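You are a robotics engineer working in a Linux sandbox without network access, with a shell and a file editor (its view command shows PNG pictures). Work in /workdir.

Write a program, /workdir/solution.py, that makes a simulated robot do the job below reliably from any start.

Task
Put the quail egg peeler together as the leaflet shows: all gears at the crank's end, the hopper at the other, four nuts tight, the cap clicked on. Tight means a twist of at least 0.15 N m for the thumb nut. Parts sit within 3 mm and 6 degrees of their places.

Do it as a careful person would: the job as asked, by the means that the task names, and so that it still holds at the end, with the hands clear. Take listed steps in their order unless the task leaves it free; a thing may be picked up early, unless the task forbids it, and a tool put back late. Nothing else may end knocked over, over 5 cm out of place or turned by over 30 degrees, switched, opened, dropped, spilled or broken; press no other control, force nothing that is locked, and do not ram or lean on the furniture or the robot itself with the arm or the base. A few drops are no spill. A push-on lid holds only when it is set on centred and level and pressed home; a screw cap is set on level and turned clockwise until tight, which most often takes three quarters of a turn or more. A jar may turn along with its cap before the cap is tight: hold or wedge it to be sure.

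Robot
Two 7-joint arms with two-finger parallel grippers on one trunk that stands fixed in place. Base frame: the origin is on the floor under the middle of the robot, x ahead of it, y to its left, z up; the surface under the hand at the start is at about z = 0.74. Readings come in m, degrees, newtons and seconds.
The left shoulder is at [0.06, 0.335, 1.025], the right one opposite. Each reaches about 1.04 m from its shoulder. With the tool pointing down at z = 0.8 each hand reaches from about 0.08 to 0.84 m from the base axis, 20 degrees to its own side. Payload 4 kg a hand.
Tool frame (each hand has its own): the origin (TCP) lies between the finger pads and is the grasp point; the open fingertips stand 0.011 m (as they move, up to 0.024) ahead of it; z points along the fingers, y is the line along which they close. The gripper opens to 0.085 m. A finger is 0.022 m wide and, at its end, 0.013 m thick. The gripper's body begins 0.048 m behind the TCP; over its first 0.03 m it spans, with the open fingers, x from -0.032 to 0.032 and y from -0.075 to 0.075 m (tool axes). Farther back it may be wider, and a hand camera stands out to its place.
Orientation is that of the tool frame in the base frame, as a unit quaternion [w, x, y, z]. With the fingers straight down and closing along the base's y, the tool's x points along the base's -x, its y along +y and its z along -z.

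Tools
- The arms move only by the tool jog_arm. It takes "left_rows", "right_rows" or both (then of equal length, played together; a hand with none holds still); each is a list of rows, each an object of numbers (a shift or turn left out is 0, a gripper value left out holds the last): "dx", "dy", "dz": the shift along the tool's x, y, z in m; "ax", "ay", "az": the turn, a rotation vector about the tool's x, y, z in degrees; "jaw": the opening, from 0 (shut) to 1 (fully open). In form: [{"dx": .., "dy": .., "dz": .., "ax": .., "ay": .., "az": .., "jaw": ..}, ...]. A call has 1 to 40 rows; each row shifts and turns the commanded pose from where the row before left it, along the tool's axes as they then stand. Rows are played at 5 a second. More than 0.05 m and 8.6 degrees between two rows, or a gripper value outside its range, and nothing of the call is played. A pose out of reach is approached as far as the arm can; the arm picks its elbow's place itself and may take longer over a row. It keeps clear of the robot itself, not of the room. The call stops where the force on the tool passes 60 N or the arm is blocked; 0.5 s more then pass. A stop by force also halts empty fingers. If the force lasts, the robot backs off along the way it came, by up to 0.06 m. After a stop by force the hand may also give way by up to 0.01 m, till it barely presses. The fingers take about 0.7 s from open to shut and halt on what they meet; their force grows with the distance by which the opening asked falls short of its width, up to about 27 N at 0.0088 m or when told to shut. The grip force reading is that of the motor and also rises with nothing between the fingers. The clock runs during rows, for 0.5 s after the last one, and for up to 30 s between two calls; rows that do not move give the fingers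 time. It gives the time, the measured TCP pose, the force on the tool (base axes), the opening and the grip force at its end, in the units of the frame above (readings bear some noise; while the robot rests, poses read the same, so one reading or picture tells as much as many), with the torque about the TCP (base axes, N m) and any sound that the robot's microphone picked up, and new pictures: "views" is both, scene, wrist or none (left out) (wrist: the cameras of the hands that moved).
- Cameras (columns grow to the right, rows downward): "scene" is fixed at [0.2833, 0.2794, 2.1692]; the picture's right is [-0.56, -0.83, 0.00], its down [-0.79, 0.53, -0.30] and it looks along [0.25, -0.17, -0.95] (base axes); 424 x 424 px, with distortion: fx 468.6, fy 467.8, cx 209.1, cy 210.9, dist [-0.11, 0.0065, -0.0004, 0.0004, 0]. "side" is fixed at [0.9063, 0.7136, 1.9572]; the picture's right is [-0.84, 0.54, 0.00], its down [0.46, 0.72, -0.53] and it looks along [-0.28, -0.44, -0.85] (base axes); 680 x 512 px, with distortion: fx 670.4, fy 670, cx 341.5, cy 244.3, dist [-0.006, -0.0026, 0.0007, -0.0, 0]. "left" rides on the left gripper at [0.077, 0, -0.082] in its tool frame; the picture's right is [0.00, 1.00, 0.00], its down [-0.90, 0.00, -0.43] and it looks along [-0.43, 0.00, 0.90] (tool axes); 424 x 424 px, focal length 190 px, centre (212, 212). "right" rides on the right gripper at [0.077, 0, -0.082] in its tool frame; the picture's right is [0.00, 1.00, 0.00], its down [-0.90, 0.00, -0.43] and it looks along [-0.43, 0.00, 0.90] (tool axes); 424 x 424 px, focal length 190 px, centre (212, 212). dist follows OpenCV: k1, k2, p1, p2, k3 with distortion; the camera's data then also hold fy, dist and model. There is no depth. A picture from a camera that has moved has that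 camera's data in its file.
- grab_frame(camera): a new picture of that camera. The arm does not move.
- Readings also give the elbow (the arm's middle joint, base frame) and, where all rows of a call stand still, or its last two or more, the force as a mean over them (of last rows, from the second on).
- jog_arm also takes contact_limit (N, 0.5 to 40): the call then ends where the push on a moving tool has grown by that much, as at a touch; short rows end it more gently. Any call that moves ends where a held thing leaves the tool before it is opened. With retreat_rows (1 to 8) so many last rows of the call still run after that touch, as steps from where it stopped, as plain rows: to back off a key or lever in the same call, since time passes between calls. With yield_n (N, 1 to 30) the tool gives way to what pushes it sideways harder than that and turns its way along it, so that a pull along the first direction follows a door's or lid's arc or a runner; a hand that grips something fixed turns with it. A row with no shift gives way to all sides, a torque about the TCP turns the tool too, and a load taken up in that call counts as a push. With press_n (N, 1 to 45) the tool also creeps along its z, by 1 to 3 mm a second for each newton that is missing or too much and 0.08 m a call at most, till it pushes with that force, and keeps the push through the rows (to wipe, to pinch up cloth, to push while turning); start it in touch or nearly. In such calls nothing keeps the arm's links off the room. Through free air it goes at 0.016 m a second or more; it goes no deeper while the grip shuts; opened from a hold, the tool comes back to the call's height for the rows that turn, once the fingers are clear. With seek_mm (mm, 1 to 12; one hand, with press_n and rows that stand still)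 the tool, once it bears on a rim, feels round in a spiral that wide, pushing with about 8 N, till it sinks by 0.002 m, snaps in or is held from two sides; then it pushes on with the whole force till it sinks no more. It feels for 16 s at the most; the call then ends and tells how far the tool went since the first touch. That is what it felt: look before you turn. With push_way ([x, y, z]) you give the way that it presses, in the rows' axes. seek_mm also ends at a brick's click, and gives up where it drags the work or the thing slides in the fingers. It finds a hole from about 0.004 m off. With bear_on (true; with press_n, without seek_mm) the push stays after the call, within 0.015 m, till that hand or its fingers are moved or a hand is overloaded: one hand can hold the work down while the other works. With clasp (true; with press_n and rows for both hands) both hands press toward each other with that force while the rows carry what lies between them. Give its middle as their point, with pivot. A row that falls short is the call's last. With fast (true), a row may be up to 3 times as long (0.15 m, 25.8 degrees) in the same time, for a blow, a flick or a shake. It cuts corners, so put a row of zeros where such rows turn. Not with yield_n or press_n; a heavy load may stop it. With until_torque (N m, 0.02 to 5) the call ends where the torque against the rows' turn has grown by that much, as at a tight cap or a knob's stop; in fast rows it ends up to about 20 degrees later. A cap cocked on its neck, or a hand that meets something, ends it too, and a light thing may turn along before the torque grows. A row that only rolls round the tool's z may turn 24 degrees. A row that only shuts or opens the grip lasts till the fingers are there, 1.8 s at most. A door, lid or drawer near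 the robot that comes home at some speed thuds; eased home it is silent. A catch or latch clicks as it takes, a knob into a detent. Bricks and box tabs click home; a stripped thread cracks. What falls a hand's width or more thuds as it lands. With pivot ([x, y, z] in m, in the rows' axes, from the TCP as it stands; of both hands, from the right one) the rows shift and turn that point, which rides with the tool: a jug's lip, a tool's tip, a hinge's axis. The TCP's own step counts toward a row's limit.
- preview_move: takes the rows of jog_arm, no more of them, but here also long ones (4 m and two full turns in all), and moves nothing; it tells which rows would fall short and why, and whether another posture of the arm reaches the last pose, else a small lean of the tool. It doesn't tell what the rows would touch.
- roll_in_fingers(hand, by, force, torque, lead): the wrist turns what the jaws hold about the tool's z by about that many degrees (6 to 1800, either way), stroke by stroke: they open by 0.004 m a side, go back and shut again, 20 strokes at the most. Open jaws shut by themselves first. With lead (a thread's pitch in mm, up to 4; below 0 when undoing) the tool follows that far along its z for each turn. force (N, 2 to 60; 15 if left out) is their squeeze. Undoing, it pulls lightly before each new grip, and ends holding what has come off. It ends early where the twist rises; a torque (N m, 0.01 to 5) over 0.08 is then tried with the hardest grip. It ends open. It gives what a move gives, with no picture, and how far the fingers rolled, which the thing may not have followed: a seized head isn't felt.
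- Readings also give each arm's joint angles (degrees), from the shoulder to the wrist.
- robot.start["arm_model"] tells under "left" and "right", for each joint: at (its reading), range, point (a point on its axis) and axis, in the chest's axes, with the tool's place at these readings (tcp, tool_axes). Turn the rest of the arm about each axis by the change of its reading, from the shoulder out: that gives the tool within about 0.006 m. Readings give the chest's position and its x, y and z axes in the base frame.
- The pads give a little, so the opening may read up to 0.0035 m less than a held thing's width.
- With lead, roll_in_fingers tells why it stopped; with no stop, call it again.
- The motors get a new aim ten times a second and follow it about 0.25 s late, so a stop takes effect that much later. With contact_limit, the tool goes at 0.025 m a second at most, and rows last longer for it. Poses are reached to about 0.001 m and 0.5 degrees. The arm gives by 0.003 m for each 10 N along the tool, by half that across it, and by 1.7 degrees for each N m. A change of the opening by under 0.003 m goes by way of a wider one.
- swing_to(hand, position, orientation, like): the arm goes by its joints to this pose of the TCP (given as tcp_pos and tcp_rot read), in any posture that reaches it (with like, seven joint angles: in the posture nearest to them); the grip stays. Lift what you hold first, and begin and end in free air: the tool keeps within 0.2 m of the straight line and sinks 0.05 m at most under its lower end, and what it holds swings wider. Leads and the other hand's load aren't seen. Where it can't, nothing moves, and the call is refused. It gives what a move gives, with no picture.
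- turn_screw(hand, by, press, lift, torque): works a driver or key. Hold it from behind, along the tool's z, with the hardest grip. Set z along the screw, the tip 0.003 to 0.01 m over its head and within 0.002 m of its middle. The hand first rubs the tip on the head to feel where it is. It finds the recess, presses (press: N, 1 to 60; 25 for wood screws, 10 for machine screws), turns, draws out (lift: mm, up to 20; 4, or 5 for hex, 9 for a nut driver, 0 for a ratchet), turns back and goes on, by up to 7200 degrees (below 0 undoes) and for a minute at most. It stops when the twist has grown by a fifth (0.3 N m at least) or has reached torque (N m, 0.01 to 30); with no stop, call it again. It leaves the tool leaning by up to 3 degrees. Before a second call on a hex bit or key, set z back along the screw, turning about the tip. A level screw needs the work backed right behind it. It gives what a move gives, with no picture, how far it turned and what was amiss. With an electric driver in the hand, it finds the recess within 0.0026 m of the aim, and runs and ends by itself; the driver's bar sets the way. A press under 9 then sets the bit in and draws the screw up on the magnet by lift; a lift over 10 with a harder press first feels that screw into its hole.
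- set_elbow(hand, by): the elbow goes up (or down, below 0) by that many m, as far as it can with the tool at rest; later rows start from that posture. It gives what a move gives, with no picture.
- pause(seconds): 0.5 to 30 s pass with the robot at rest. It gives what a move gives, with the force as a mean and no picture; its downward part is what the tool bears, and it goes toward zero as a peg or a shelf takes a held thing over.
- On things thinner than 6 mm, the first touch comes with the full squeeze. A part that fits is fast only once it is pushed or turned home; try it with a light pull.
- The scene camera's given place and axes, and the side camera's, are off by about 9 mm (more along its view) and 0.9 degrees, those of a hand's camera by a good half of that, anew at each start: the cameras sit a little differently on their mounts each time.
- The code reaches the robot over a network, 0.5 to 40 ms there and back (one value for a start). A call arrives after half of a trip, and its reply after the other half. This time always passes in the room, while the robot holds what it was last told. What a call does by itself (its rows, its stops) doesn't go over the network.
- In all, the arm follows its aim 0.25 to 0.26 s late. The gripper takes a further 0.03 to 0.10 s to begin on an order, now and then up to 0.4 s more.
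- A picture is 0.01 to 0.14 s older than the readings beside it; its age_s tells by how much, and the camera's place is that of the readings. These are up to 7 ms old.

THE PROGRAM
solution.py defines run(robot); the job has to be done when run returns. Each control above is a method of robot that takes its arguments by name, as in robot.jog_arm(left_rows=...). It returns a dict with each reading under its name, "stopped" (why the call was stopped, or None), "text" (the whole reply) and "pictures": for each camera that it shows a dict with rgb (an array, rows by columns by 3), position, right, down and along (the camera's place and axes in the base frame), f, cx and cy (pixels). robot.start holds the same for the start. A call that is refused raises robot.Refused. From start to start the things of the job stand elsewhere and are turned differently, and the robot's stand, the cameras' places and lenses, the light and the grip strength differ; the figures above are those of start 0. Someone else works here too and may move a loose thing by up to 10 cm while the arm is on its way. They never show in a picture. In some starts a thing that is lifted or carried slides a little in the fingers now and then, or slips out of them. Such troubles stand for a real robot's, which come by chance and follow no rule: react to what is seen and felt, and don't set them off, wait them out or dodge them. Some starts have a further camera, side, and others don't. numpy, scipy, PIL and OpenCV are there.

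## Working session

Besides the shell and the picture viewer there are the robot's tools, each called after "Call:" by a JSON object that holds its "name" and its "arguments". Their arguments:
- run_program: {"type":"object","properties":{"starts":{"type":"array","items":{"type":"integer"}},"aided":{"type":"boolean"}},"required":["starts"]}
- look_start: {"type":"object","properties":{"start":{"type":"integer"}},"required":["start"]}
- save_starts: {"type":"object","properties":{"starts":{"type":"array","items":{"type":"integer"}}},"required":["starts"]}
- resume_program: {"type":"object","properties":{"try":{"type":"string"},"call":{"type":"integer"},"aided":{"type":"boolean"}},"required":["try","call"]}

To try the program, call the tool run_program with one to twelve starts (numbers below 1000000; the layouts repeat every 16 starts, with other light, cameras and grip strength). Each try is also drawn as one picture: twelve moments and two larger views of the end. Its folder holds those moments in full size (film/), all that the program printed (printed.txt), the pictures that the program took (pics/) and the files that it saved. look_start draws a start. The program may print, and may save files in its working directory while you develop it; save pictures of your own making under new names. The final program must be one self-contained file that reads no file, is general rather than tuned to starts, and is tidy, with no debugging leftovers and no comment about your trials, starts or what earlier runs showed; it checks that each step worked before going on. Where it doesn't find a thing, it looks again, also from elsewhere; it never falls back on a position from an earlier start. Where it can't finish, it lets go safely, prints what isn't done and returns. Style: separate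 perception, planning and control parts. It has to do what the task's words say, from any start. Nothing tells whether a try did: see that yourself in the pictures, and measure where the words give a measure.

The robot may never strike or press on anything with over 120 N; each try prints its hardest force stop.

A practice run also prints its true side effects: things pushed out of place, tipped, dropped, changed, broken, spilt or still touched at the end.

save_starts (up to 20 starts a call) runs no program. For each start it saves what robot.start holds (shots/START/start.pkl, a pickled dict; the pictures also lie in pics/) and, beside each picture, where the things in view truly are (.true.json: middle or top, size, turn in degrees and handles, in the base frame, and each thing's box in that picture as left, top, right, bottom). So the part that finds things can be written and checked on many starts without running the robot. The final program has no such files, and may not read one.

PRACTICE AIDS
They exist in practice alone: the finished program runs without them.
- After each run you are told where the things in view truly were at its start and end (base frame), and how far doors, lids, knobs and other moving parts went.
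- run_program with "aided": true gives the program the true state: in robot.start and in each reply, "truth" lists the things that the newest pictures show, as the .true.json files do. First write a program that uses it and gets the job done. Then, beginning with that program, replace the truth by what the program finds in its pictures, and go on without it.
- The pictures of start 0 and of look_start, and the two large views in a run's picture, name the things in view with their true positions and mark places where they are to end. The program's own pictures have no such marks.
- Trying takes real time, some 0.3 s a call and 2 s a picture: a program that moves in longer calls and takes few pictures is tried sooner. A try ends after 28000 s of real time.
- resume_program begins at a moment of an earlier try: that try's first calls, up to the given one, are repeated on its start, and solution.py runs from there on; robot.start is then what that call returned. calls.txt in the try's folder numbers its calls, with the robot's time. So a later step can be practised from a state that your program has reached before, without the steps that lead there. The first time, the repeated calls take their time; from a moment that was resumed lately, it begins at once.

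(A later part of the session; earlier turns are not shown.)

Call:
{"name": "run_program", "arguments": {"starts": [1,2,3,4,5,6,7,9,10,11,14,15], "aided": true}}

```text
start 1: the program ran to its end; ended at 45 s after 23 calls; force stops 0; side effects: none; picture: runs/013_start1/film.png
truly, at the start (base frame, m): peeler housing middle [0.611, -0.006, 0.806], turned 88.0 degrees; shell basket middle [0.531, 0.296, 0.765], turned -76.0 degrees; bearing plate middle [0.717, -0.22, 0.781], turned -88.0 degrees; clamp bar middle [0.482, -0.288, 0.76], turned -88.0 degrees; bearing plate middle [0.72, -0.344, 0.781], turned -88.0 degrees; clamp bar middle [0.526, -0.287, 0.76], turned -88.0 degrees; rubber roller middle [0.571, -0.289, 0.766], turned -88.0 degrees; rubber roller middle [0.617, -0.288, 0.766], turned -88.0 degrees; feed worm middle [0.663, -0.286, 0.766], turned -88.0 degrees; peeler hood middle [0.675, 0.323, 0.782], turned -93.0 degrees; egg hopper middle [0.684, 0.191, 0.771], turned -93.0 degrees; crown gear middle [0.573, 0.166, 0.772], turned -2.0 degrees; crank middle [0.41, 0.366, 0.767], turned -14.0 degrees; thumb nut middle [0.434, -0.219, 0.755], turned 137.0 degrees; thumb nut middle [0.433, -0.26, 0.755], turned -88.0 degrees; thumb nut middle [0.41, -0.31, 0.755], turned 65.0 degrees
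truly, at the end (base frame, m): peeler housing middle [0.611, -0.006, 0.806], turned 88.0 degrees; shell basket middle [0.531, 0.296, 0.765], turned -76.0 degrees; bearing plate middle [0.717, -0.22, 0.781], turned -88.0 degrees; clamp bar middle [0.482, -0.288, 0.76], turned -88.0 degrees; bearing plate middle [0.72, -0.344, 0.781], turned -88.0 degrees; clamp bar middle [0.526, -0.287, 0.76], turned -88.0 degrees; rubber roller middle [0.571, -0.289, 0.766], turned -88.0 degrees; rubber roller middle [0.617, -0.288, 0.766], turned -88.0 degrees; feed worm middle [0.663, -0.286, 0.766], turned -88.0 degrees; peeler hood middle [0.675, 0.323, 0.782], turned -93.0 degrees; egg hopper middle [0.684, 0.191, 0.771], turned -93.0 degrees; crown gear middle [0.573, 0.166, 0.772], turned -2.0 degrees; crank middle [0.41, 0.366, 0.767], turned -14.0 degrees; thumb nut middle [0.434, -0.219, 0.755], turned 137.0 degrees; thumb nut middle [0.433, -0.26, 0.755], turned -88.0 degrees; thumb nut middle [0.41, -0.31, 0.755], turned 65.0 degrees
wall 14:16:48
left 4.2 1.8 0.3 [ 0.599 76.847 97.831] 92 77.5 
right 4.2 1.2 0.2 [  0.635  81.404 -60.714] -44 84.9 
left 6.9 2.5 0.4 [ 0.633 81.151 60.416] 54 81.5 
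right 6.9 3.1 0.2 [  0.598  76.696 -91.435] -72 80.8 
left 10.3 1.3 0.3 [  0.616  63.65  104.596] 95 68.9 
right 10.3 3.6 0.2 [  0.446  68.588 -60.   ] -58 69.0 
left 13.7 1.0 0.3 [ 0.584 58.614 63.829] 53 57.5 
left 18.3 1.5 0.2 [  0.584  58.614 -63.829] -56 56.8 
left 21.7 1.6 0.3 [   0.616   63.65  -104.596] -97 67.0 
left 27.1 2.9 0.3 [ 0.444 68.535 60.   ] 63 68.7 
right 33.3 1.2 0.4 [   0.612   63.175 -104.277] -85 77.8 
right 36.6 1.7 0.4 [  0.58   58.172 -64.068] -35 60.1 
right 41.2 0.7 0.3 [ 0.58  58.172 64.068] 71 60.6 
right 44.6 1.3 0.2 [  0.612  63.175 104.277] 110 61.0 
wall 14:17:41 53

start 2: the program ran to its end; ended at 45 s after 23 calls; force stops 0; side effects: none; picture: runs/013_start2/film.png
truly, at the start (base frame, m): peeler housing middle [0.634, 0.149, 0.806], turned 27.0 degrees; shell basket middle [0.583, 0.476, 0.765], turned -90.0 degrees; bearing plate middle [0.773, -0.077, 0.781], turned -90.0 degrees; clamp bar middle [0.535, -0.137, 0.76], turned -90.0 degrees; bearing plate middle [0.771, -0.201, 0.781], turned -90.0 degrees; clamp bar middle [0.579, -0.137, 0.76], turned -90.0 degrees; rubber roller middle [0.624, -0.141, 0.766], turned -90.0 degrees; rubber roller middle [0.67, -0.141, 0.766], turned -90.0 degrees; feed worm middle [0.716, -0.141, 0.766], turned -90.0 degrees; peeler hood middle [0.725, 0.476, 0.782], turned -90.0 degrees; egg hopper middle [0.74, 0.345, 0.771], turned -90.0 degrees; crown gear middle [0.643, 0.331, 0.772], turned 101.0 degrees; crank middle [0.476, 0.496, 0.767], turned -84.0 degrees; thumb nut middle [0.446, -0.005, 0.747], turned -128.0 degrees; thumb nut middle [0.487, -0.106, 0.755], turned -90.0 degrees; thumb nut middle [0.482, -0.154, 0.755], turned -101.0 degrees
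truly, at the end (base frame, m): peeler housing middle [0.634, 0.149, 0.806], turned 27.0 degrees; shell basket middle [0.583, 0.476, 0.765], turned -90.0 degrees; bearing plate middle [0.773, -0.077, 0.781], turned -90.0 degrees; clamp bar middle [0.535, -0.137, 0.76], turned -90.0 degrees; bearing plate middle [0.771, -0.201, 0.781], turned -90.0 degrees; clamp bar middle [0.579, -0.137, 0.76], turned -90.0 degrees; rubber roller middle [0.624, -0.141, 0.766], turned -90.0 degrees; rubber roller middle [0.67, -0.141, 0.766], turned -90.0 degrees; feed worm middle [0.716, -0.141, 0.766], turned -90.0 degrees; peeler hood middle [0.725, 0.476, 0.782], turned -90.0 degrees; egg hopper middle [0.74, 0.345, 0.771], turned -90.0 degrees; crown gear middle [0.643, 0.331, 0.772], turned 101.0 degrees; crank middle [0.476, 0.496, 0.767], turned -84.0 degrees; thumb nut middle [0.446, -0.005, 0.747], turned -128.0 degrees; thumb nut middle [0.487, -0.106, 0.755], turned -90.0 degrees; thumb nut middle [0.482, -0.154, 0.755], turned -101.0 degrees
wall 14:16:15
left 3.8 0.9 0.3 [ 0.6   77.007 97.827] 86 79.0 
right 3.8 1.4 0.2 [  0.633  81.192 -60.465] -53 82.2 
left 6.5 2.3 0.2 [ 0.634 81.311 60.519] 49 82.2 
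right 6.5 5.2 0.2 [  0.595  76.426 -91.3  ] -84 76.3 
left 9.9 3.1 0.5 [  0.576  59.288 101.412] 88 67.4 
right 9.9 1.5 0.4 [  0.444  68.53  -60.   ] -62 68.5 
left 13.3 2.0 0.3 [ 0.544 54.484 66.299] 49 53.5 
left 17.9 1.9 0.2 [  0.544  54.484 -66.299] -62 52.7 
left 21.3 0.9 0.2 [   0.576   59.288 -101.412] -97 60.9 
left 26.8 1.4 0.6 [ 0.444 68.54  60.   ] 62 69.1 
right 33.8 3.9 0.6 [   0.712   81.157 -113.657] -108 85.8 
right 37.2 1.3 0.1 [  0.68   72.964 -57.941] -45 72.7 
right 41.4 2.3 0.2 [ 0.68  72.964 57.941] 59 71.6 
right 44.8 1.4 0.2 [  0.712  81.157 113.657] 114 80.5 
wall 14:17:08 52

start 3: the program ran to its end; ended at 44 s after 23 calls; force stops 0; side effects: none; picture: runs/013_start3/film.png
truly, at the start (base frame, m): peeler housing middle [0.597, 0.089, 0.806], turned -90.0 degrees; shell basket middle [0.525, 0.422, 0.765], turned -88.0 degrees; bearing plate middle [0.72, -0.131, 0.781], turned -90.0 degrees; clamp bar middle [0.483, -0.193, 0.76], turned -90.0 degrees; bearing plate middle [0.72, -0.255, 0.781], turned -90.0 degrees; clamp bar middle [0.527, -0.193, 0.76], turned -90.0 degrees; rubber roller middle [0.573, -0.196, 0.766], turned -90.0 degrees; rubber roller middle [0.619, -0.196, 0.766], turned -90.0 degrees; feed worm middle [0.665, -0.196, 0.766], turned -90.0 degrees; peeler hood middle [0.663, 0.443, 0.782], turned 85.0 degrees; egg hopper middle [0.686, 0.296, 0.771], turned -88.0 degrees; crown gear middle [0.608, 0.266, 0.772], turned -24.0 degrees; crank middle [0.421, 0.37, 0.767], turned -37.0 degrees; thumb nut middle [0.423, -0.019, 0.747], turned -145.0 degrees; thumb nut middle [0.387, -0.149, 0.747], turned 35.0 degrees; thumb nut middle [0.413, -0.202, 0.755], turned 6.0 degrees
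truly, at the end (base frame, m): peeler housing middle [0.597, 0.089, 0.806], turned -90.0 degrees; shell basket middle [0.525, 0.422, 0.765], turned -88.0 degrees; bearing plate middle [0.72, -0.131, 0.781], turned -90.0 degrees; clamp bar middle [0.483, -0.193, 0.76], turned -90.0 degrees; bearing plate middle [0.72, -0.255, 0.781], turned -90.0 degrees; clamp bar middle [0.527, -0.193, 0.76], turned -90.0 degrees; rubber roller middle [0.573, -0.196, 0.766], turned -90.0 degrees; rubber roller middle [0.619, -0.196, 0.766], turned -90.0 degrees; feed worm middle [0.665, -0.196, 0.766], turned -90.0 degrees; peeler hood middle [0.663, 0.443, 0.782], turned 85.0 degrees; egg hopper middle [0.686, 0.296, 0.771], turned -88.0 degrees; crown gear middle [0.608, 0.266, 0.772], turned -24.0 degrees; crank middle [0.421, 0.37, 0.767], turned -37.0 degrees; thumb nut middle [0.423, -0.019, 0.747], turned -145.0 degrees; thumb nut middle [0.387, -0.149, 0.747], turned 35.0 degrees; thumb nut middle [0.413, -0.202, 0.755], turned 6.0 degrees
wall 14:16:51
left 4.0 3.1 0.2 [ 0.599 76.844 97.842] 92 77.7 
right 4.0 2.0 0.1 [  0.635  81.35  -60.635] -42 85.8 
left 6.6 4.5 0.3 [ 0.633 81.143 60.425] 54 81.2 
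right 6.6 3.0 0.2 [  0.597  76.613 -91.383] -71 81.1 
left 10.0 2.9 0.4 [  0.563  58.043 100.371] 90 63.0 
right 10.0 1.0 0.3 [  0.445  68.546 -60.   ] -56 68.9 
left 13.3 1.3 0.1 [ 0.532 53.279 67.141] 56 52.1 
left 17.9 1.5 0.6 [  0.532  53.279 -67.141] -57 51.0 
left 21.2 1.2 0.3 [   0.563   58.043 -100.371] -91 62.9 
left 26.6 2.2 0.2 [ 0.443 68.52  60.   ] 63 68.8 
right 33.4 6.8 0.4 [   0.651   68.377 -107.487] -90 81.1 
right 36.7 2.6 0.1 [  0.618  62.899 -61.733] -34 66.2 
right 41.1 1.8 0.1 [ 0.618 62.899 61.733] 71 65.3 
right 44.4 2.2 0.2 [  0.651  68.377 107.487] 114 66.2 
wall 14:17:40 49

start 4: the program ran to its end; ended at 44 s after 23 calls; force stops 0; side effects: none; picture: runs/013_start4/film.png
truly, at the start (base frame, m): peeler housing middle [0.68, 0.041, 0.806], turned -76.0 degrees; shell basket middle [0.598, 0.378, 0.765], turned -92.0 degrees; bearing plate middle [0.77, -0.181, 0.781], turned -90.0 degrees; clamp bar middle [0.533, -0.243, 0.76], turned -90.0 degrees; bearing plate middle [0.77, -0.305, 0.781], turned -90.0 degrees; clamp bar middle [0.577, -0.243, 0.76], turned -90.0 degrees; rubber roller middle [0.623, -0.246, 0.766], turned -90.0 degrees; rubber roller middle [0.669, -0.246, 0.766], turned -90.0 degrees; feed worm middle [0.715, -0.246, 0.766], turned -90.0 degrees; peeler hood middle [0.74, 0.374, 0.782], turned -92.0 degrees; egg hopper middle [0.751, 0.243, 0.771], turned -92.0 degrees; crown gear middle [0.651, 0.246, 0.772], turned -92.0 degrees; crank middle [0.487, 0.34, 0.767], turned -64.0 degrees; thumb nut middle [0.455, -0.049, 0.747], turned -19.0 degrees; thumb nut middle [0.462, -0.207, 0.755], turned -33.0 degrees; thumb nut middle [0.444, -0.291, 0.747], turned -55.0 degrees
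truly, at the end (base frame, m): peeler housing middle [0.68, 0.041, 0.806], turned -76.0 degrees; shell basket middle [0.598, 0.378, 0.765], turned -92.0 degrees; bearing plate middle [0.77, -0.181, 0.781], turned -90.0 degrees; clamp bar middle [0.533, -0.243, 0.76], turned -90.0 degrees; bearing plate middle [0.77, -0.305, 0.781], turned -90.0 degrees; clamp bar middle [0.577, -0.243, 0.76], turned -90.0 degrees; rubber roller middle [0.623, -0.246, 0.766], turned -90.0 degrees; rubber roller middle [0.669, -0.246, 0.766], turned -90.0 degrees; feed worm middle [0.715, -0.246, 0.766], turned -90.0 degrees; peeler hood middle [0.74, 0.374, 0.782], turned -92.0 degrees; egg hopper middle [0.751, 0.243, 0.771], turned -92.0 degrees; crown gear middle [0.651, 0.246, 0.772], turned -92.0 degrees; crank middle [0.487, 0.34, 0.767], turned -64.0 degrees; thumb nut middle [0.455, -0.049, 0.747], turned -19.0 degrees; thumb nut middle [0.462, -0.207, 0.755], turned -33.0 degrees; thumb nut middle [0.444, -0.291, 0.747], turned -55.0 degrees
wall 14:17:29
left 4.3 0.3 0.2 [ 0.599 76.811 97.827] 92 77.4 
right 4.3 0.5 0.2 [  0.635  81.383 -60.713] -41 86.0 
left 6.8 1.6 0.3 [ 0.633 81.117 60.382] 54 81.5 
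right 6.8 0.4 0.2 [  0.598  76.683 -91.447] -70 81.7 
left 10.3 1.5 0.3 [  0.651  68.422 107.51 ] 100 71.8 
right 10.3 1.4 0.3 [  0.446  68.592 -60.   ] -56 68.9 
left 13.6 1.8 0.3 [ 0.619 62.944 61.716] 52 62.1 
left 18.0 1.6 0.2 [  0.619  62.944 -61.716] -54 61.6 
left 21.3 1.3 0.3 [   0.651   68.422 -107.51 ] -101 72.0 
left 26.9 3.4 0.2 [ 0.443 68.545 60.   ] 63 67.9 
right 33.5 3.1 0.2 [   0.689   75.298 -111.048] -97 85.4 
right 36.8 1.9 0.2 [  0.657  68.713 -59.396] -36 71.8 
right 41.0 1.0 0.2 [ 0.657 68.713 59.396] 69 71.7 
right 44.3 1.2 0.5 [  0.689  75.298 111.048] 119 72.4 
wall 14:18:19 50

start 5: the program ran to its end; ended at 45 s after 23 calls; force stops 0; side effects: none; picture: runs/013_start5/film.png
truly, at the start (base frame, m): peeler housing middle [0.661, 0.099, 0.806], turned -81.0 degrees; shell basket middle [0.572, 0.429, 0.765], turned -91.0 degrees; bearing plate middle [0.768, -0.151, 0.781], turned -91.0 degrees; clamp bar middle [0.529, -0.207, 0.76], turned -91.0 degrees; bearing plate middle [0.765, -0.275, 0.781], turned -91.0 degrees; clamp bar middle [0.573, -0.208, 0.76], turned -91.0 degrees; rubber roller middle [0.619, -0.212, 0.766], turned -91.0 degrees; rubber roller middle [0.665, -0.213, 0.766], turned -91.0 degrees; feed worm middle [0.711, -0.214, 0.766], turned -91.0 degrees; peeler hood middle [0.714, 0.426, 0.782], turned -91.0 degrees; egg hopper middle [0.727, 0.295, 0.771], turned -91.0 degrees; crown gear middle [0.642, 0.287, 0.772], turned -11.0 degrees; crank middle [0.473, 0.395, 0.767], turned 34.0 degrees; thumb nut middle [0.469, 0.041, 0.747], turned -113.0 degrees; thumb nut middle [0.481, -0.152, 0.755], turned 168.0 degrees; thumb nut middle [0.487, -0.195, 0.755], turned -145.0 degrees
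truly, at the end (base frame, m): peeler housing middle [0.661, 0.099, 0.806], turned -81.0 degrees; shell basket middle [0.572, 0.429, 0.765], turned -91.0 degrees; bearing plate middle [0.768, -0.151, 0.781], turned -91.0 degrees; clamp bar middle [0.529, -0.207, 0.76], turned -91.0 degrees; bearing plate middle [0.765, -0.275, 0.781], turned -91.0 degrees; clamp bar middle [0.573, -0.208, 0.76], turned -91.0 degrees; rubber roller middle [0.619, -0.212, 0.766], turned -91.0 degrees; rubber roller middle [0.665, -0.213, 0.766], turned -91.0 degrees; feed worm middle [0.711, -0.214, 0.766], turned -91.0 degrees; peeler hood middle [0.714, 0.426, 0.782], turned -91.0 degrees; egg hopper middle [0.727, 0.295, 0.771], turned -91.0 degrees; crown gear middle [0.642, 0.287, 0.772], turned -11.0 degrees; crank middle [0.473, 0.395, 0.767], turned 34.0 degrees; thumb nut middle [0.469, 0.041, 0.747], turned -113.0 degrees; thumb nut middle [0.481, -0.152, 0.755], turned 168.0 degrees; thumb nut middle [0.487, -0.195, 0.755], turned -145.0 degrees
wall 14:17:25
left 4.2 2.7 0.4 [ 0.599 76.881 97.837] 94 77.5 
right 4.2 1.7 0.2 [  0.634  81.337 -60.625] -46 84.1 
left 6.9 5.8 0.5 [ 0.633 81.181 60.44 ] 55 80.7 
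right 6.9 3.9 0.3 [  0.597  76.607 -91.383] -76 78.8 
left 10.4 3.4 0.2 [  0.614  63.418 104.44 ] 98 66.5 
right 10.4 3.3 0.5 [  0.445  68.574 -60.   ] -58 69.4 
left 13.8 1.6 0.4 [ 0.582 58.397 63.946] 56 57.9 
left 18.5 1.7 0.3 [  0.582  58.397 -63.946] -52 56.2 
left 21.9 2.2 0.1 [   0.614   63.418 -104.44 ] -94 68.7 
left 27.4 5.1 0.4 [ 0.444 68.536 60.   ] 64 69.5 
right 34.1 6.2 0.2 [   0.704   78.83  -112.657] -103 85.5 
right 37.6 3.4 0.2 [  0.672  71.371 -58.464] -39 73.0 
right 41.8 0.5 0.2 [ 0.672 71.371 58.464] 65 72.5 
right 45.2 0.9 0.3 [  0.704  78.83  112.657] 117 77.2 
wall 14:18:14 49

start 6: the program ran to its end; ended at 45 s after 23 calls; force stops 0; side effects: none; picture: runs/013_start6/film.png
truly, at the start (base frame, m): peeler housing middle [0.529, 0.163, 0.806], turned 180.0 degrees; shell basket middle [0.519, 0.456, 0.765], turned -89.0 degrees; bearing plate middle [0.726, -0.077, 0.781], turned -91.0 degrees; clamp bar middle [0.489, -0.136, 0.76], turned -91.0 degrees; bearing plate middle [0.725, -0.201, 0.781], turned -91.0 degrees; clamp bar middle [0.533, -0.137, 0.76], turned -91.0 degrees; rubber roller middle [0.578, -0.14, 0.766], turned -91.0 degrees; rubber roller middle [0.624, -0.141, 0.766], turned -91.0 degrees; feed worm middle [0.67, -0.141, 0.766], turned -91.0 degrees; peeler hood middle [0.661, 0.46, 0.782], turned -89.0 degrees; egg hopper middle [0.675, 0.309, 0.771], turned -18.0 degrees; crown gear middle [0.559, 0.32, 0.772], turned 108.0 degrees; crank middle [0.421, 0.44, 0.767], turned 38.0 degrees; thumb nut middle [0.41, -0.042, 0.751], turned -158.0 degrees; thumb nut middle [0.421, -0.089, 0.755], turned -101.0 degrees; thumb nut middle [0.44, -0.166, 0.755], turned -91.0 degrees
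truly, at the end (base frame, m): peeler housing middle [0.529, 0.163, 0.806], turned 180.0 degrees; shell basket middle [0.519, 0.456, 0.765], turned -89.0 degrees; bearing plate middle [0.726, -0.077, 0.781], turned -91.0 degrees; clamp bar middle [0.489, -0.136, 0.76], turned -91.0 degrees; bearing plate middle [0.725, -0.201, 0.781], turned -91.0 degrees; clamp bar middle [0.533, -0.137, 0.76], turned -91.0 degrees; rubber roller middle [0.578, -0.14, 0.766], turned -91.0 degrees; rubber roller middle [0.624, -0.141, 0.766], turned -91.0 degrees; feed worm middle [0.67, -0.141, 0.766], turned -91.0 degrees; peeler hood middle [0.661, 0.46, 0.782], turned -89.0 degrees; egg hopper middle [0.675, 0.309, 0.771], turned -18.0 degrees; crown gear middle [0.559, 0.32, 0.772], turned 108.0 degrees; crank middle [0.421, 0.44, 0.767], turned 38.0 degrees; thumb nut middle [0.41, -0.042, 0.751], turned -158.0 degrees; thumb nut middle [0.421, -0.089, 0.755], turned -101.0 degrees; thumb nut middle [0.44, -0.166, 0.755], turned -91.0 degrees
wall 14:17:30
left 4.0 1.2 0.3 [ 0.602 77.164 97.903] 80 81.0 
right 4.0 1.2 0.2 [  0.634  81.273 -60.517] -51 82.2 
left 6.6 1.0 0.3 [ 0.635 81.41  60.668] 44 84.8 
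right 6.6 2.0 0.2 [  0.596  76.51  -91.32 ] -82 77.4 
left 10.0 1.5 0.4 [ 0.485 52.012 93.852] 74 64.1 
right 10.0 2.5 0.1 [  0.444  68.553 -60.   ] -60 68.4 
left 13.3 0.4 0.3 [ 0.454 47.312 72.786] 46 46.3 
left 18.3 0.3 0.2 [  0.454  47.312 -72.786] -77 48.0 
left 21.6 0.8 0.4 [  0.485  52.012 -93.852] -96 50.8 
left 26.8 0.4 0.4 [ 0.446 68.576 60.   ] 61 68.9 
right 33.8 2.1 0.3 [   0.65    68.267 -107.422] -94 76.9 
right 37.1 0.4 0.3 [  0.618  62.805 -61.779] -42 63.2 
right 41.5 0.2 0.3 [ 0.618 62.805 61.779] 63 62.2 
right 44.8 0.9 0.3 [  0.65   68.267 107.422] 108 67.5 
wall 14:18:20 50

start 7: the program ran to its end; ended at 44 s after 23 calls; force stops 0; side effects: none; picture: runs/013_start7/film.png
truly, at the start (base frame, m): peeler housing middle [0.679, -0.06, 0.806], turned -83.0 degrees; shell basket middle [0.571, 0.264, 0.765], turned -89.0 degrees; bearing plate middle [0.77, -0.281, 0.781], turned -90.0 degrees; clamp bar middle [0.533, -0.343, 0.76], turned -90.0 degrees; bearing plate middle [0.77, -0.405, 0.781], turned -90.0 degrees; clamp bar middle [0.577, -0.343, 0.76], turned -90.0 degrees; rubber roller middle [0.623, -0.346, 0.766], turned -90.0 degrees; rubber roller middle [0.669, -0.346, 0.766], turned -90.0 degrees; feed worm middle [0.715, -0.346, 0.766], turned -90.0 degrees; peeler hood middle [0.713, 0.266, 0.782], turned -89.0 degrees; egg hopper middle [0.73, 0.136, 0.771], turned -89.0 degrees; crown gear middle [0.596, 0.135, 0.772], turned -168.0 degrees; crank middle [0.48, 0.24, 0.767], turned 65.0 degrees; thumb nut middle [0.549, -0.208, 0.749], turned 109.0 degrees; thumb nut middle [0.437, -0.236, 0.747], turned 89.0 degrees; thumb nut middle [0.435, -0.362, 0.747], turned 43.0 degrees
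truly, at the end (base frame, m): peeler housing middle [0.679, -0.06, 0.806], turned -83.0 degrees; shell basket middle [0.571, 0.264, 0.765], turned -89.0 degrees; bearing plate middle [0.77, -0.281, 0.781], turned -90.0 degrees; clamp bar middle [0.533, -0.343, 0.76], turned -90.0 degrees; bearing plate middle [0.77, -0.405, 0.781], turned -90.0 degrees; clamp bar middle [0.577, -0.343, 0.76], turned -90.0 degrees; rubber roller middle [0.623, -0.346, 0.766], turned -90.0 degrees; rubber roller middle [0.669, -0.346, 0.766], turned -90.0 degrees; feed worm middle [0.715, -0.346, 0.766], turned -90.0 degrees; peeler hood middle [0.713, 0.266, 0.782], turned -89.0 degrees; egg hopper middle [0.73, 0.136, 0.771], turned -89.0 degrees; crown gear middle [0.596, 0.135, 0.772], turned -168.0 degrees; crank middle [0.48, 0.24, 0.767], turned 65.0 degrees; thumb nut middle [0.549, -0.208, 0.749], turned 109.0 degrees; thumb nut middle [0.437, -0.236, 0.747], turned 89.0 degrees; thumb nut middle [0.435, -0.362, 0.747], turned 43.0 degrees
wall 14:16:52
left 4.3 2.6 0.1 [ 0.597 76.624 97.911] 98 77.0 
right 4.3 11.4 2.8 [  0.625  80.099 -60.842] -30 98.2 
left 7.2 1.4 0.3 [ 0.631 80.878 60.325] 60 81.1 
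right 7.2 1.9 0.1 [  0.59   75.869 -92.16 ] -52 98.8 
left 10.6 3.6 0.1 [  0.694  76.4   111.56 ] 110 77.2 
right 10.6 1.4 0.3 [  0.444  68.55  -60.   ] -6 88.9 
left 14.1 1.9 0.3 [ 0.662 69.568 59.091] 56 68.9 
left 18.3 1.7 0.3 [  0.662  69.568 -59.091] -48 68.5 
left 21.7 1.5 0.5 [   0.694   76.4   -111.56 ] -105 80.8 
left 27.3 3.0 0.3 [ 0.442 68.528 60.   ] 63 68.2 
right 33.1 71.8 8.8 [   0.635   66.176 -106.2  ] -70 100.3 
right 36.3 4.1 0.2 [  0.603  60.933 -62.646] -15 87.1 
right 39.8 30.5 22.2 [ 0.603 60.933 62.646] 68 92.1 
right 43.8 1.5 0.2 [  0.635  66.176 106.2  ] 149 81.9 
wall 14:17:43 51

start 9: the program ran to its end; ended at 45 s after 23 calls; force stops 0; side effects: none; picture: runs/013_start9/film.png
truly, at the start (base frame, m): peeler housing middle [0.51, 0.009, 0.806], turned -172.0 degrees; shell basket middle [0.545, 0.384, 0.765], turned -94.0 degrees; bearing plate middle [0.72, -0.181, 0.781], turned -90.0 degrees; clamp bar middle [0.483, -0.243, 0.76], turned -90.0 degrees; bearing plate middle [0.72, -0.305, 0.781], turned -90.0 degrees; clamp bar middle [0.527, -0.243, 0.76], turned -90.0 degrees; rubber roller middle [0.573, -0.246, 0.766], turned -90.0 degrees; rubber roller middle [0.619, -0.246, 0.766], turned -90.0 degrees; feed worm middle [0.665, -0.246, 0.766], turned -90.0 degrees; peeler hood middle [0.687, 0.375, 0.782], turned -94.0 degrees; egg hopper middle [0.693, 0.243, 0.771], turned -94.0 degrees; crown gear middle [0.606, 0.258, 0.772], turned 145.0 degrees; crank middle [0.438, 0.369, 0.767], turned -76.0 degrees; thumb nut middle [0.466, -0.132, 0.755], turned -132.0 degrees; thumb nut middle [0.399, -0.205, 0.748], turned -156.0 degrees; thumb nut middle [0.422, -0.312, 0.755], turned -5.0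 degrees
truly, at the end (base frame, m): peeler housing middle [0.51, 0.009, 0.806], turned -172.0 degrees; shell basket middle [0.545, 0.384, 0.765], turned -94.0 degrees; bearing plate middle [0.72, -0.181, 0.781], turned -90.0 degrees; clamp bar middle [0.483, -0.243, 0.76], turned -90.0 degrees; bearing plate middle [0.72, -0.305, 0.781], turned -90.0 degrees; clamp bar middle [0.527, -0.243, 0.76], turned -90.0 degrees; rubber roller middle [0.573, -0.246, 0.766], turned -90.0 degrees; rubber roller middle [0.619, -0.246, 0.766], turned -90.0 degrees; feed worm middle [0.665, -0.246, 0.766], turned -90.0 degrees; peeler hood middle [0.687, 0.375, 0.782], turned -94.0 degrees; egg hopper middle [0.693, 0.243, 0.771], turned -94.0 degrees; crown gear middle [0.606, 0.258, 0.772], turned 145.0 degrees; crank middle [0.438, 0.369, 0.767], turned -76.0 degrees; thumb nut middle [0.466, -0.132, 0.755], turned -132.0 degrees; thumb nut middle [0.399, -0.205, 0.748], turned -156.0 degrees; thumb nut middle [0.422, -0.312, 0.755], turned -5.0 degrees
wall 14:16:14
left 4.1 0.9 0.2 [ 0.598 76.772 97.855] 97 77.3 
right 4.1 1.3 0.3 [  0.635  81.356 -60.662] -42 86.0 
left 6.9 2.9 0.2 [ 0.632 81.062 60.38 ] 58 80.6 
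right 6.9 1.6 0.2 [  0.597  76.633 -91.404] -71 81.0 
left 10.4 2.4 0.2 [ 0.531 55.29  97.771] 91 57.9 
right 10.4 3.2 0.3 [  0.446  68.562 -60.   ] -56 68.6 
left 13.8 1.4 0.4 [ 0.5   50.583 69.315] 63 49.8 
left 18.6 0.5 0.2 [  0.5    50.583 -69.315] -56 48.4 
left 22.0 1.1 0.4 [  0.531  55.29  -97.771] -85 61.5 
left 27.2 5.5 0.2 [ 0.443 68.536 60.   ] 64 69.6 
right 33.6 3.2 0.5 [  0.543  56.217 -98.707] -76 73.9 
right 37.0 1.9 0.4 [  0.511  51.497 -68.519] -34 52.9 
right 41.8 0.7 0.1 [ 0.511 51.497 68.519] 77 54.1 
right 45.2 1.3 0.2 [ 0.543 56.217 98.707] 106 54.0 
wall 14:17:08 54

start 10: the program ran to its end; ended at 53 s after 24 calls; force stops 0; side effects: none; picture: runs/013_start10/film.png
truly, at the start (base frame, m): peeler housing middle [0.453, 0.038, 0.806], turned -98.0 degrees; shell basket middle [0.483, 0.376, 0.765], turned -90.0 degrees; bearing plate middle [0.67, -0.181, 0.781], turned -90.0 degrees; clamp bar middle [0.433, -0.243, 0.76], turned -90.0 degrees; bearing plate middle [0.67, -0.305, 0.781], turned -90.0 degrees; clamp bar middle [0.477, -0.243, 0.76], turned -90.0 degrees; rubber roller middle [0.522, -0.246, 0.766], turned -90.0 degrees; rubber roller middle [0.568, -0.246, 0.766], turned -90.0 degrees; feed worm middle [0.614, -0.246, 0.766], turned -90.0 degrees; peeler hood middle [0.625, 0.376, 0.782], turned -90.0 degrees; egg hopper middle [0.64, 0.245, 0.771], turned -90.0 degrees; crown gear middle [0.504, 0.243, 0.772], turned -107.0 degrees; crank middle [0.387, 0.378, 0.767], turned -90.0 degrees; thumb nut middle [0.351, -0.141, 0.75], turned 149.0 degrees; thumb nut middle [0.35, -0.211, 0.749], turned 121.0 degrees; thumb nut middle [0.353, -0.266, 0.751], turned 29.0 degrees
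truly, at the end (base frame, m): peeler housing middle [0.453, 0.038, 0.806], turned -98.0 degrees; shell basket middle [0.483, 0.376, 0.765], turned -90.0 degrees; bearing plate middle [0.67, -0.181, 0.781], turned -90.0 degrees; clamp bar middle [0.433, -0.243, 0.76], turned -90.0 degrees; bearing plate middle [0.67, -0.305, 0.781], turned -90.0 degrees; clamp bar middle [0.477, -0.243, 0.76], turned -90.0 degrees; rubber roller middle [0.522, -0.246, 0.766], turned -90.0 degrees; rubber roller middle [0.568, -0.246, 0.766], turned -90.0 degrees; feed worm middle [0.614, -0.246, 0.766], turned -90.0 degrees; peeler hood middle [0.625, 0.376, 0.782], turned -90.0 degrees; egg hopper middle [0.64, 0.245, 0.771], turned -90.0 degrees; crown gear middle [0.504, 0.243, 0.772], turned -107.0 degrees; crank middle [0.387, 0.378, 0.767], turned -90.0 degrees; thumb nut middle [0.351, -0.141, 0.75], turned 149.0 degrees; thumb nut middle [0.35, -0.211, 0.749], turned 121.0 degrees; thumb nut middle [0.353, -0.266, 0.751], turned 29.0 degrees
wall 14:16:52
left 11.8 1.6 0.2 [ 0.598 76.737 97.86 ] 97 76.6 
right 11.8 1.7 0.3 [  0.63   80.783 -60.327] -56 81.0 
left 14.4 1.3 0.3 [ 0.632 81.022 60.375] 59 80.8 
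right 14.4 0.9 0.4 [  0.592  76.083 -91.362] -88 76.6 
left 18.1 1.4 0.2 [ 0.476 51.473 93.07 ] 86 55.0 
right 18.1 1.7 0.2 [  0.442  68.5   -60.   ] -62 68.4 
left 21.5 0.4 0.1 [ 0.445 46.767 73.508] 69 45.7 
left 26.5 0.9 0.2 [  0.445  46.767 -73.508] -64 45.0 
left 29.9 1.0 0.4 [  0.476  51.473 -93.07 ] -83 56.3 
left 35.1 1.3 0.2 [ 0.443 68.509 60.   ] 65 68.5 
right 41.6 3.5 0.4 [  0.517  54.202 -96.605] -83 62.8 
right 45.0 1.1 0.4 [  0.486  49.501 -70.322] -53 47.8 
right 49.8 1.0 0.3 [ 0.486 49.501 70.322] 68 48.5 
right 53.2 0.8 0.2 [ 0.517 54.202 96.605] 92 56.4 
wall 14:17:51 59

start 11: the program ran to its end; ended at 44 s after 23 calls; force stops 0; side effects: none; picture: runs/013_start11/film.png
truly, at the start (base frame, m): peeler housing middle [0.587, 0.127, 0.806], turned 158.0 degrees; shell basket middle [0.583, 0.476, 0.765], turned -90.0 degrees; bearing plate middle [0.77, -0.081, 0.781], turned -90.0 degrees; clamp bar middle [0.533, -0.143, 0.76], turned -90.0 degrees; bearing plate middle [0.77, -0.205, 0.781], turned -90.0 degrees; clamp bar middle [0.577, -0.143, 0.76], turned -90.0 degrees; rubber roller middle [0.623, -0.146, 0.766], turned -90.0 degrees; rubber roller middle [0.669, -0.146, 0.766], turned -90.0 degrees; feed worm middle [0.715, -0.146, 0.766], turned -90.0 degrees; peeler hood middle [0.725, 0.476, 0.782], turned -90.0 degrees; egg hopper middle [0.74, 0.345, 0.771], turned -90.0 degrees; crown gear middle [0.615, 0.33, 0.772], turned -162.0 degrees; crank middle [0.456, 0.485, 0.767], turned -179.0 degrees; thumb nut middle [0.451, -0.065, 0.749], turned -29.0 degrees; thumb nut middle [0.451, -0.129, 0.75], turned 140.0 degrees; thumb nut middle [0.485, -0.173, 0.755], turned -90.0 degrees
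truly, at the end (base frame, m): peeler housing middle [0.587, 0.127, 0.806], turned 158.0 degrees; shell basket middle [0.583, 0.476, 0.765], turned -90.0 degrees; bearing plate middle [0.77, -0.081, 0.781], turned -90.0 degrees; clamp bar middle [0.533, -0.143, 0.76], turned -90.0 degrees; bearing plate middle [0.77, -0.205, 0.781], turned -90.0 degrees; clamp bar middle [0.577, -0.143, 0.76], turned -90.0 degrees; rubber roller middle [0.623, -0.146, 0.766], turned -90.0 degrees; rubber roller middle [0.669, -0.146, 0.766], turned -90.0 degrees; feed worm middle [0.715, -0.146, 0.766], turned -90.0 degrees; peeler hood middle [0.725, 0.476, 0.782], turned -90.0 degrees; egg hopper middle [0.74, 0.345, 0.771], turned -90.0 degrees; crown gear middle [0.615, 0.33, 0.772], turned -162.0 degrees; crank middle [0.456, 0.485, 0.767], turned -179.0 degrees; thumb nut middle [0.451, -0.065, 0.749], turned -29.0 degrees; thumb nut middle [0.451, -0.129, 0.75], turned 140.0 degrees; thumb nut middle [0.485, -0.173, 0.755], turned -90.0 degrees
wall 14:17:29
left 3.6 2.1 0.1 [ 0.6   77.021 97.819] 89 78.1 
right 3.6 0.9 0.2 [  0.634  81.262 -60.521] -50 82.3 
left 6.2 3.0 0.1 [ 0.634 81.332 60.5  ] 52 81.8 
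right 6.2 2.6 0.1 [  0.596  76.509 -91.332] -81 77.7 
left 9.6 2.4 0.4 [ 0.543 56.251 98.727] 87 62.3 
right 9.6 3.1 0.5 [  0.444  68.573 -60.   ] -61 68.7 
left 12.9 0.8 0.5 [ 0.511 51.532 68.505] 55 49.8 
left 17.7 1.5 0.3 [  0.511  51.532 -68.505] -61 50.2 
left 21.1 1.5 0.3 [  0.543  56.251 -98.727] -91 59.3 
left 26.4 1.6 0.3 [ 0.444 68.574 60.   ] 63 68.7 
right 33.2 4.2 0.4 [   0.665   70.768 -108.789] -96 78.1 
right 36.5 2.7 0.2 [  0.633  64.985 -60.843] -42 65.6 
right 40.9 1.2 0.1 [ 0.633 64.985 60.843] 63 65.0 
right 44.2 0.5 0.1 [  0.665  70.768 108.789] 109 69.8 
wall 14:18:19 50

start 14: the program ran to its end; ended at 45 s after 23 calls; force stops 0; side effects: none; picture: runs/013_start14/film.png
truly, at the start (base frame, m): peeler housing middle [0.569, 0.129, 0.806], turned -161.0 degrees; shell basket middle [0.583, 0.476, 0.765], turned -90.0 degrees; bearing plate middle [0.781, -0.078, 0.781], turned -91.0 degrees; clamp bar middle [0.543, -0.136, 0.76], turned -91.0 degrees; bearing plate middle [0.779, -0.202, 0.781], turned -91.0 degrees; clamp bar middle [0.587, -0.137, 0.76], turned -91.0 degrees; rubber roller middle [0.633, -0.14, 0.766], turned -91.0 degrees; rubber roller middle [0.679, -0.141, 0.766], turned -91.0 degrees; feed worm middle [0.725, -0.142, 0.766], turned -91.0 degrees; peeler hood middle [0.725, 0.476, 0.782], turned -90.0 degrees; egg hopper middle [0.74, 0.345, 0.771], turned -90.0 degrees; crown gear middle [0.598, 0.362, 0.772], turned -3.0 degrees; crank middle [0.487, 0.478, 0.767], turned -90.0 degrees; thumb nut middle [0.437, -0.062, 0.747], turned -7.0 degrees; thumb nut middle [0.434, -0.126, 0.747], turned -74.0 degrees; thumb nut middle [0.449, -0.179, 0.747], turned -85.0 degrees
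truly, at the end (base frame, m): peeler housing middle [0.569, 0.129, 0.806], turned -161.0 degrees; shell basket middle [0.583, 0.476, 0.765], turned -90.0 degrees; bearing plate middle [0.781, -0.078, 0.781], turned -91.0 degrees; clamp bar middle [0.543, -0.136, 0.76], turned -91.0 degrees; bearing plate middle [0.779, -0.202, 0.781], turned -91.0 degrees; clamp bar middle [0.587, -0.137, 0.76], turned -91.0 degrees; rubber roller middle [0.633, -0.14, 0.766], turned -91.0 degrees; rubber roller middle [0.679, -0.141, 0.766], turned -91.0 degrees; feed worm middle [0.725, -0.142, 0.766], turned -91.0 degrees; peeler hood middle [0.725, 0.476, 0.782], turned -90.0 degrees; egg hopper middle [0.74, 0.345, 0.771], turned -90.0 degrees; crown gear middle [0.598, 0.362, 0.772], turned -3.0 degrees; crank middle [0.487, 0.478, 0.767], turned -90.0 degrees; thumb nut middle [0.437, -0.062, 0.747], turned -7.0 degrees; thumb nut middle [0.434, -0.126, 0.747], turned -74.0 degrees; thumb nut middle [0.449, -0.179, 0.747], turned -85.0 degrees
wall 14:16:15
left 3.6 0.9 0.3 [ 0.601 77.057 97.877] 88 78.5 
right 3.6 1.1 0.2 [  0.633  81.223 -60.456] -51 82.3 
left 6.3 5.8 0.2 [ 0.634 81.324 60.578] 50 83.4 
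right 6.3 4.0 0.3 [  0.595  76.451 -91.289] -82 76.6 
left 9.8 4.4 0.3 [ 0.528 54.988 97.458] 84 61.2 
right 9.8 4.5 0.4 [  0.444  68.562 -60.   ] -61 69.2 
left 13.2 1.8 0.2 [ 0.496 50.286 69.582] 53 48.6 
left 18.1 1.5 0.3 [  0.496  50.286 -69.582] -65 48.9 
left 21.5 0.9 0.4 [  0.528  54.988 -97.458] -91 56.7 
left 26.8 5.2 0.4 [ 0.445 68.573 60.   ] 62 69.1 
right 33.5 2.9 0.3 [   0.654   68.907 -107.78 ] -95 76.9 
right 37.0 3.0 0.3 [  0.622  63.371 -61.529] -43 63.3 
right 41.4 1.6 0.3 [ 0.622 63.371 61.529] 62 63.3 
right 44.8 2.5 0.2 [  0.654  68.907 107.78 ] 107 68.7 
wall 14:17:10 54

start 15: the program ran to its end; ended at 53 s after 24 calls; force stops 0; side effects: none; picture: runs/013_start15/film.png
truly, at the start (base frame, m): peeler housing middle [0.579, 0.029, 0.806], turned 2.0 degrees; shell basket middle [0.537, 0.378, 0.765], turned -93.0 degrees; bearing plate middle [0.723, -0.15, 0.781], turned -88.0 degrees; clamp bar middle [0.487, -0.218, 0.76], turned -88.0 degrees; bearing plate middle [0.726, -0.274, 0.781], turned -88.0 degrees; clamp bar middle [0.531, -0.217, 0.76], turned -88.0 degrees; rubber roller middle [0.577, -0.219, 0.766], turned -88.0 degrees; rubber roller middle [0.623, -0.218, 0.766], turned -88.0 degrees; feed worm middle [0.669, -0.216, 0.766], turned -88.0 degrees; peeler hood middle [0.678, 0.37, 0.782], turned -93.0 degrees; egg hopper middle [0.686, 0.239, 0.771], turned -93.0 degrees; crown gear middle [0.552, 0.253, 0.772], turned -26.0 degrees; crank middle [0.427, 0.357, 0.767], turned -144.0 degrees; thumb nut middle [0.387, -0.117, 0.747], turned -179.0 degrees; thumb nut middle [0.431, -0.169, 0.755], turned 18.0 degrees; thumb nut middle [0.403, -0.229, 0.748], turned 146.0 degrees
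truly, at the end (base frame, m): peeler housing middle [0.579, 0.029, 0.806], turned 2.0 degrees; shell basket middle [0.537, 0.378, 0.765], turned -93.0 degrees; bearing plate middle [0.723, -0.15, 0.781], turned -88.0 degrees; clamp bar middle [0.487, -0.218, 0.76], turned -88.0 degrees; bearing plate middle [0.726, -0.274, 0.781], turned -88.0 degrees; clamp bar middle [0.531, -0.217, 0.76], turned -88.0 degrees; rubber roller middle [0.577, -0.219, 0.766], turned -88.0 degrees; rubber roller middle [0.623, -0.218, 0.766], turned -88.0 degrees; feed worm middle [0.669, -0.216, 0.766], turned -88.0 degrees; peeler hood middle [0.678, 0.37, 0.782], turned -93.0 degrees; egg hopper middle [0.686, 0.239, 0.771], turned -93.0 degrees; crown gear middle [0.552, 0.253, 0.772], turned -26.0 degrees; crank middle [0.427, 0.357, 0.767], turned -144.0 degrees; thumb nut middle [0.387, -0.117, 0.747], turned -179.0 degrees; thumb nut middle [0.431, -0.169, 0.755], turned 18.0 degrees; thumb nut middle [0.403, -0.229, 0.748], turned 146.0 degrees
wall 14:16:14
left 12.0 1.2 0.2 [ 0.599 76.856 97.837] 91 77.4 
right 12.0 0.9 0.3 [  0.63   80.802 -60.322] -54 81.3 
left 14.7 1.1 0.4 [ 0.633 81.157 60.406] 54 81.8 
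right 14.7 1.4 0.4 [  0.592  76.104 -91.362] -87 76.6 
left 18.1 1.0 0.4 [  0.574  59.09  101.24 ] 90 64.1 
right 18.1 1.5 0.3 [  0.442  68.536 -60.   ] -61 68.3 
left 21.5 0.3 0.3 [ 0.542 54.297 66.439] 54 53.2 
left 26.1 0.8 0.4 [  0.542  54.297 -66.439] -58 52.2 
left 29.4 0.8 0.4 [   0.574   59.09  -101.24 ] -93 63.5 
left 34.8 2.0 0.2 [ 0.443 68.567 60.   ] 64 68.3 
right 41.4 2.3 0.3 [   0.6     61.84  -103.341] -92 68.5 
right 44.8 1.4 0.3 [  0.568  56.919 -64.784] -51 56.5 
right 49.4 0.7 0.3 [ 0.568 56.919 64.784] 58 55.4 
right 52.8 0.9 0.3 [  0.6    61.84  103.341] 97 65.2 
wall 14:17:13 59
```

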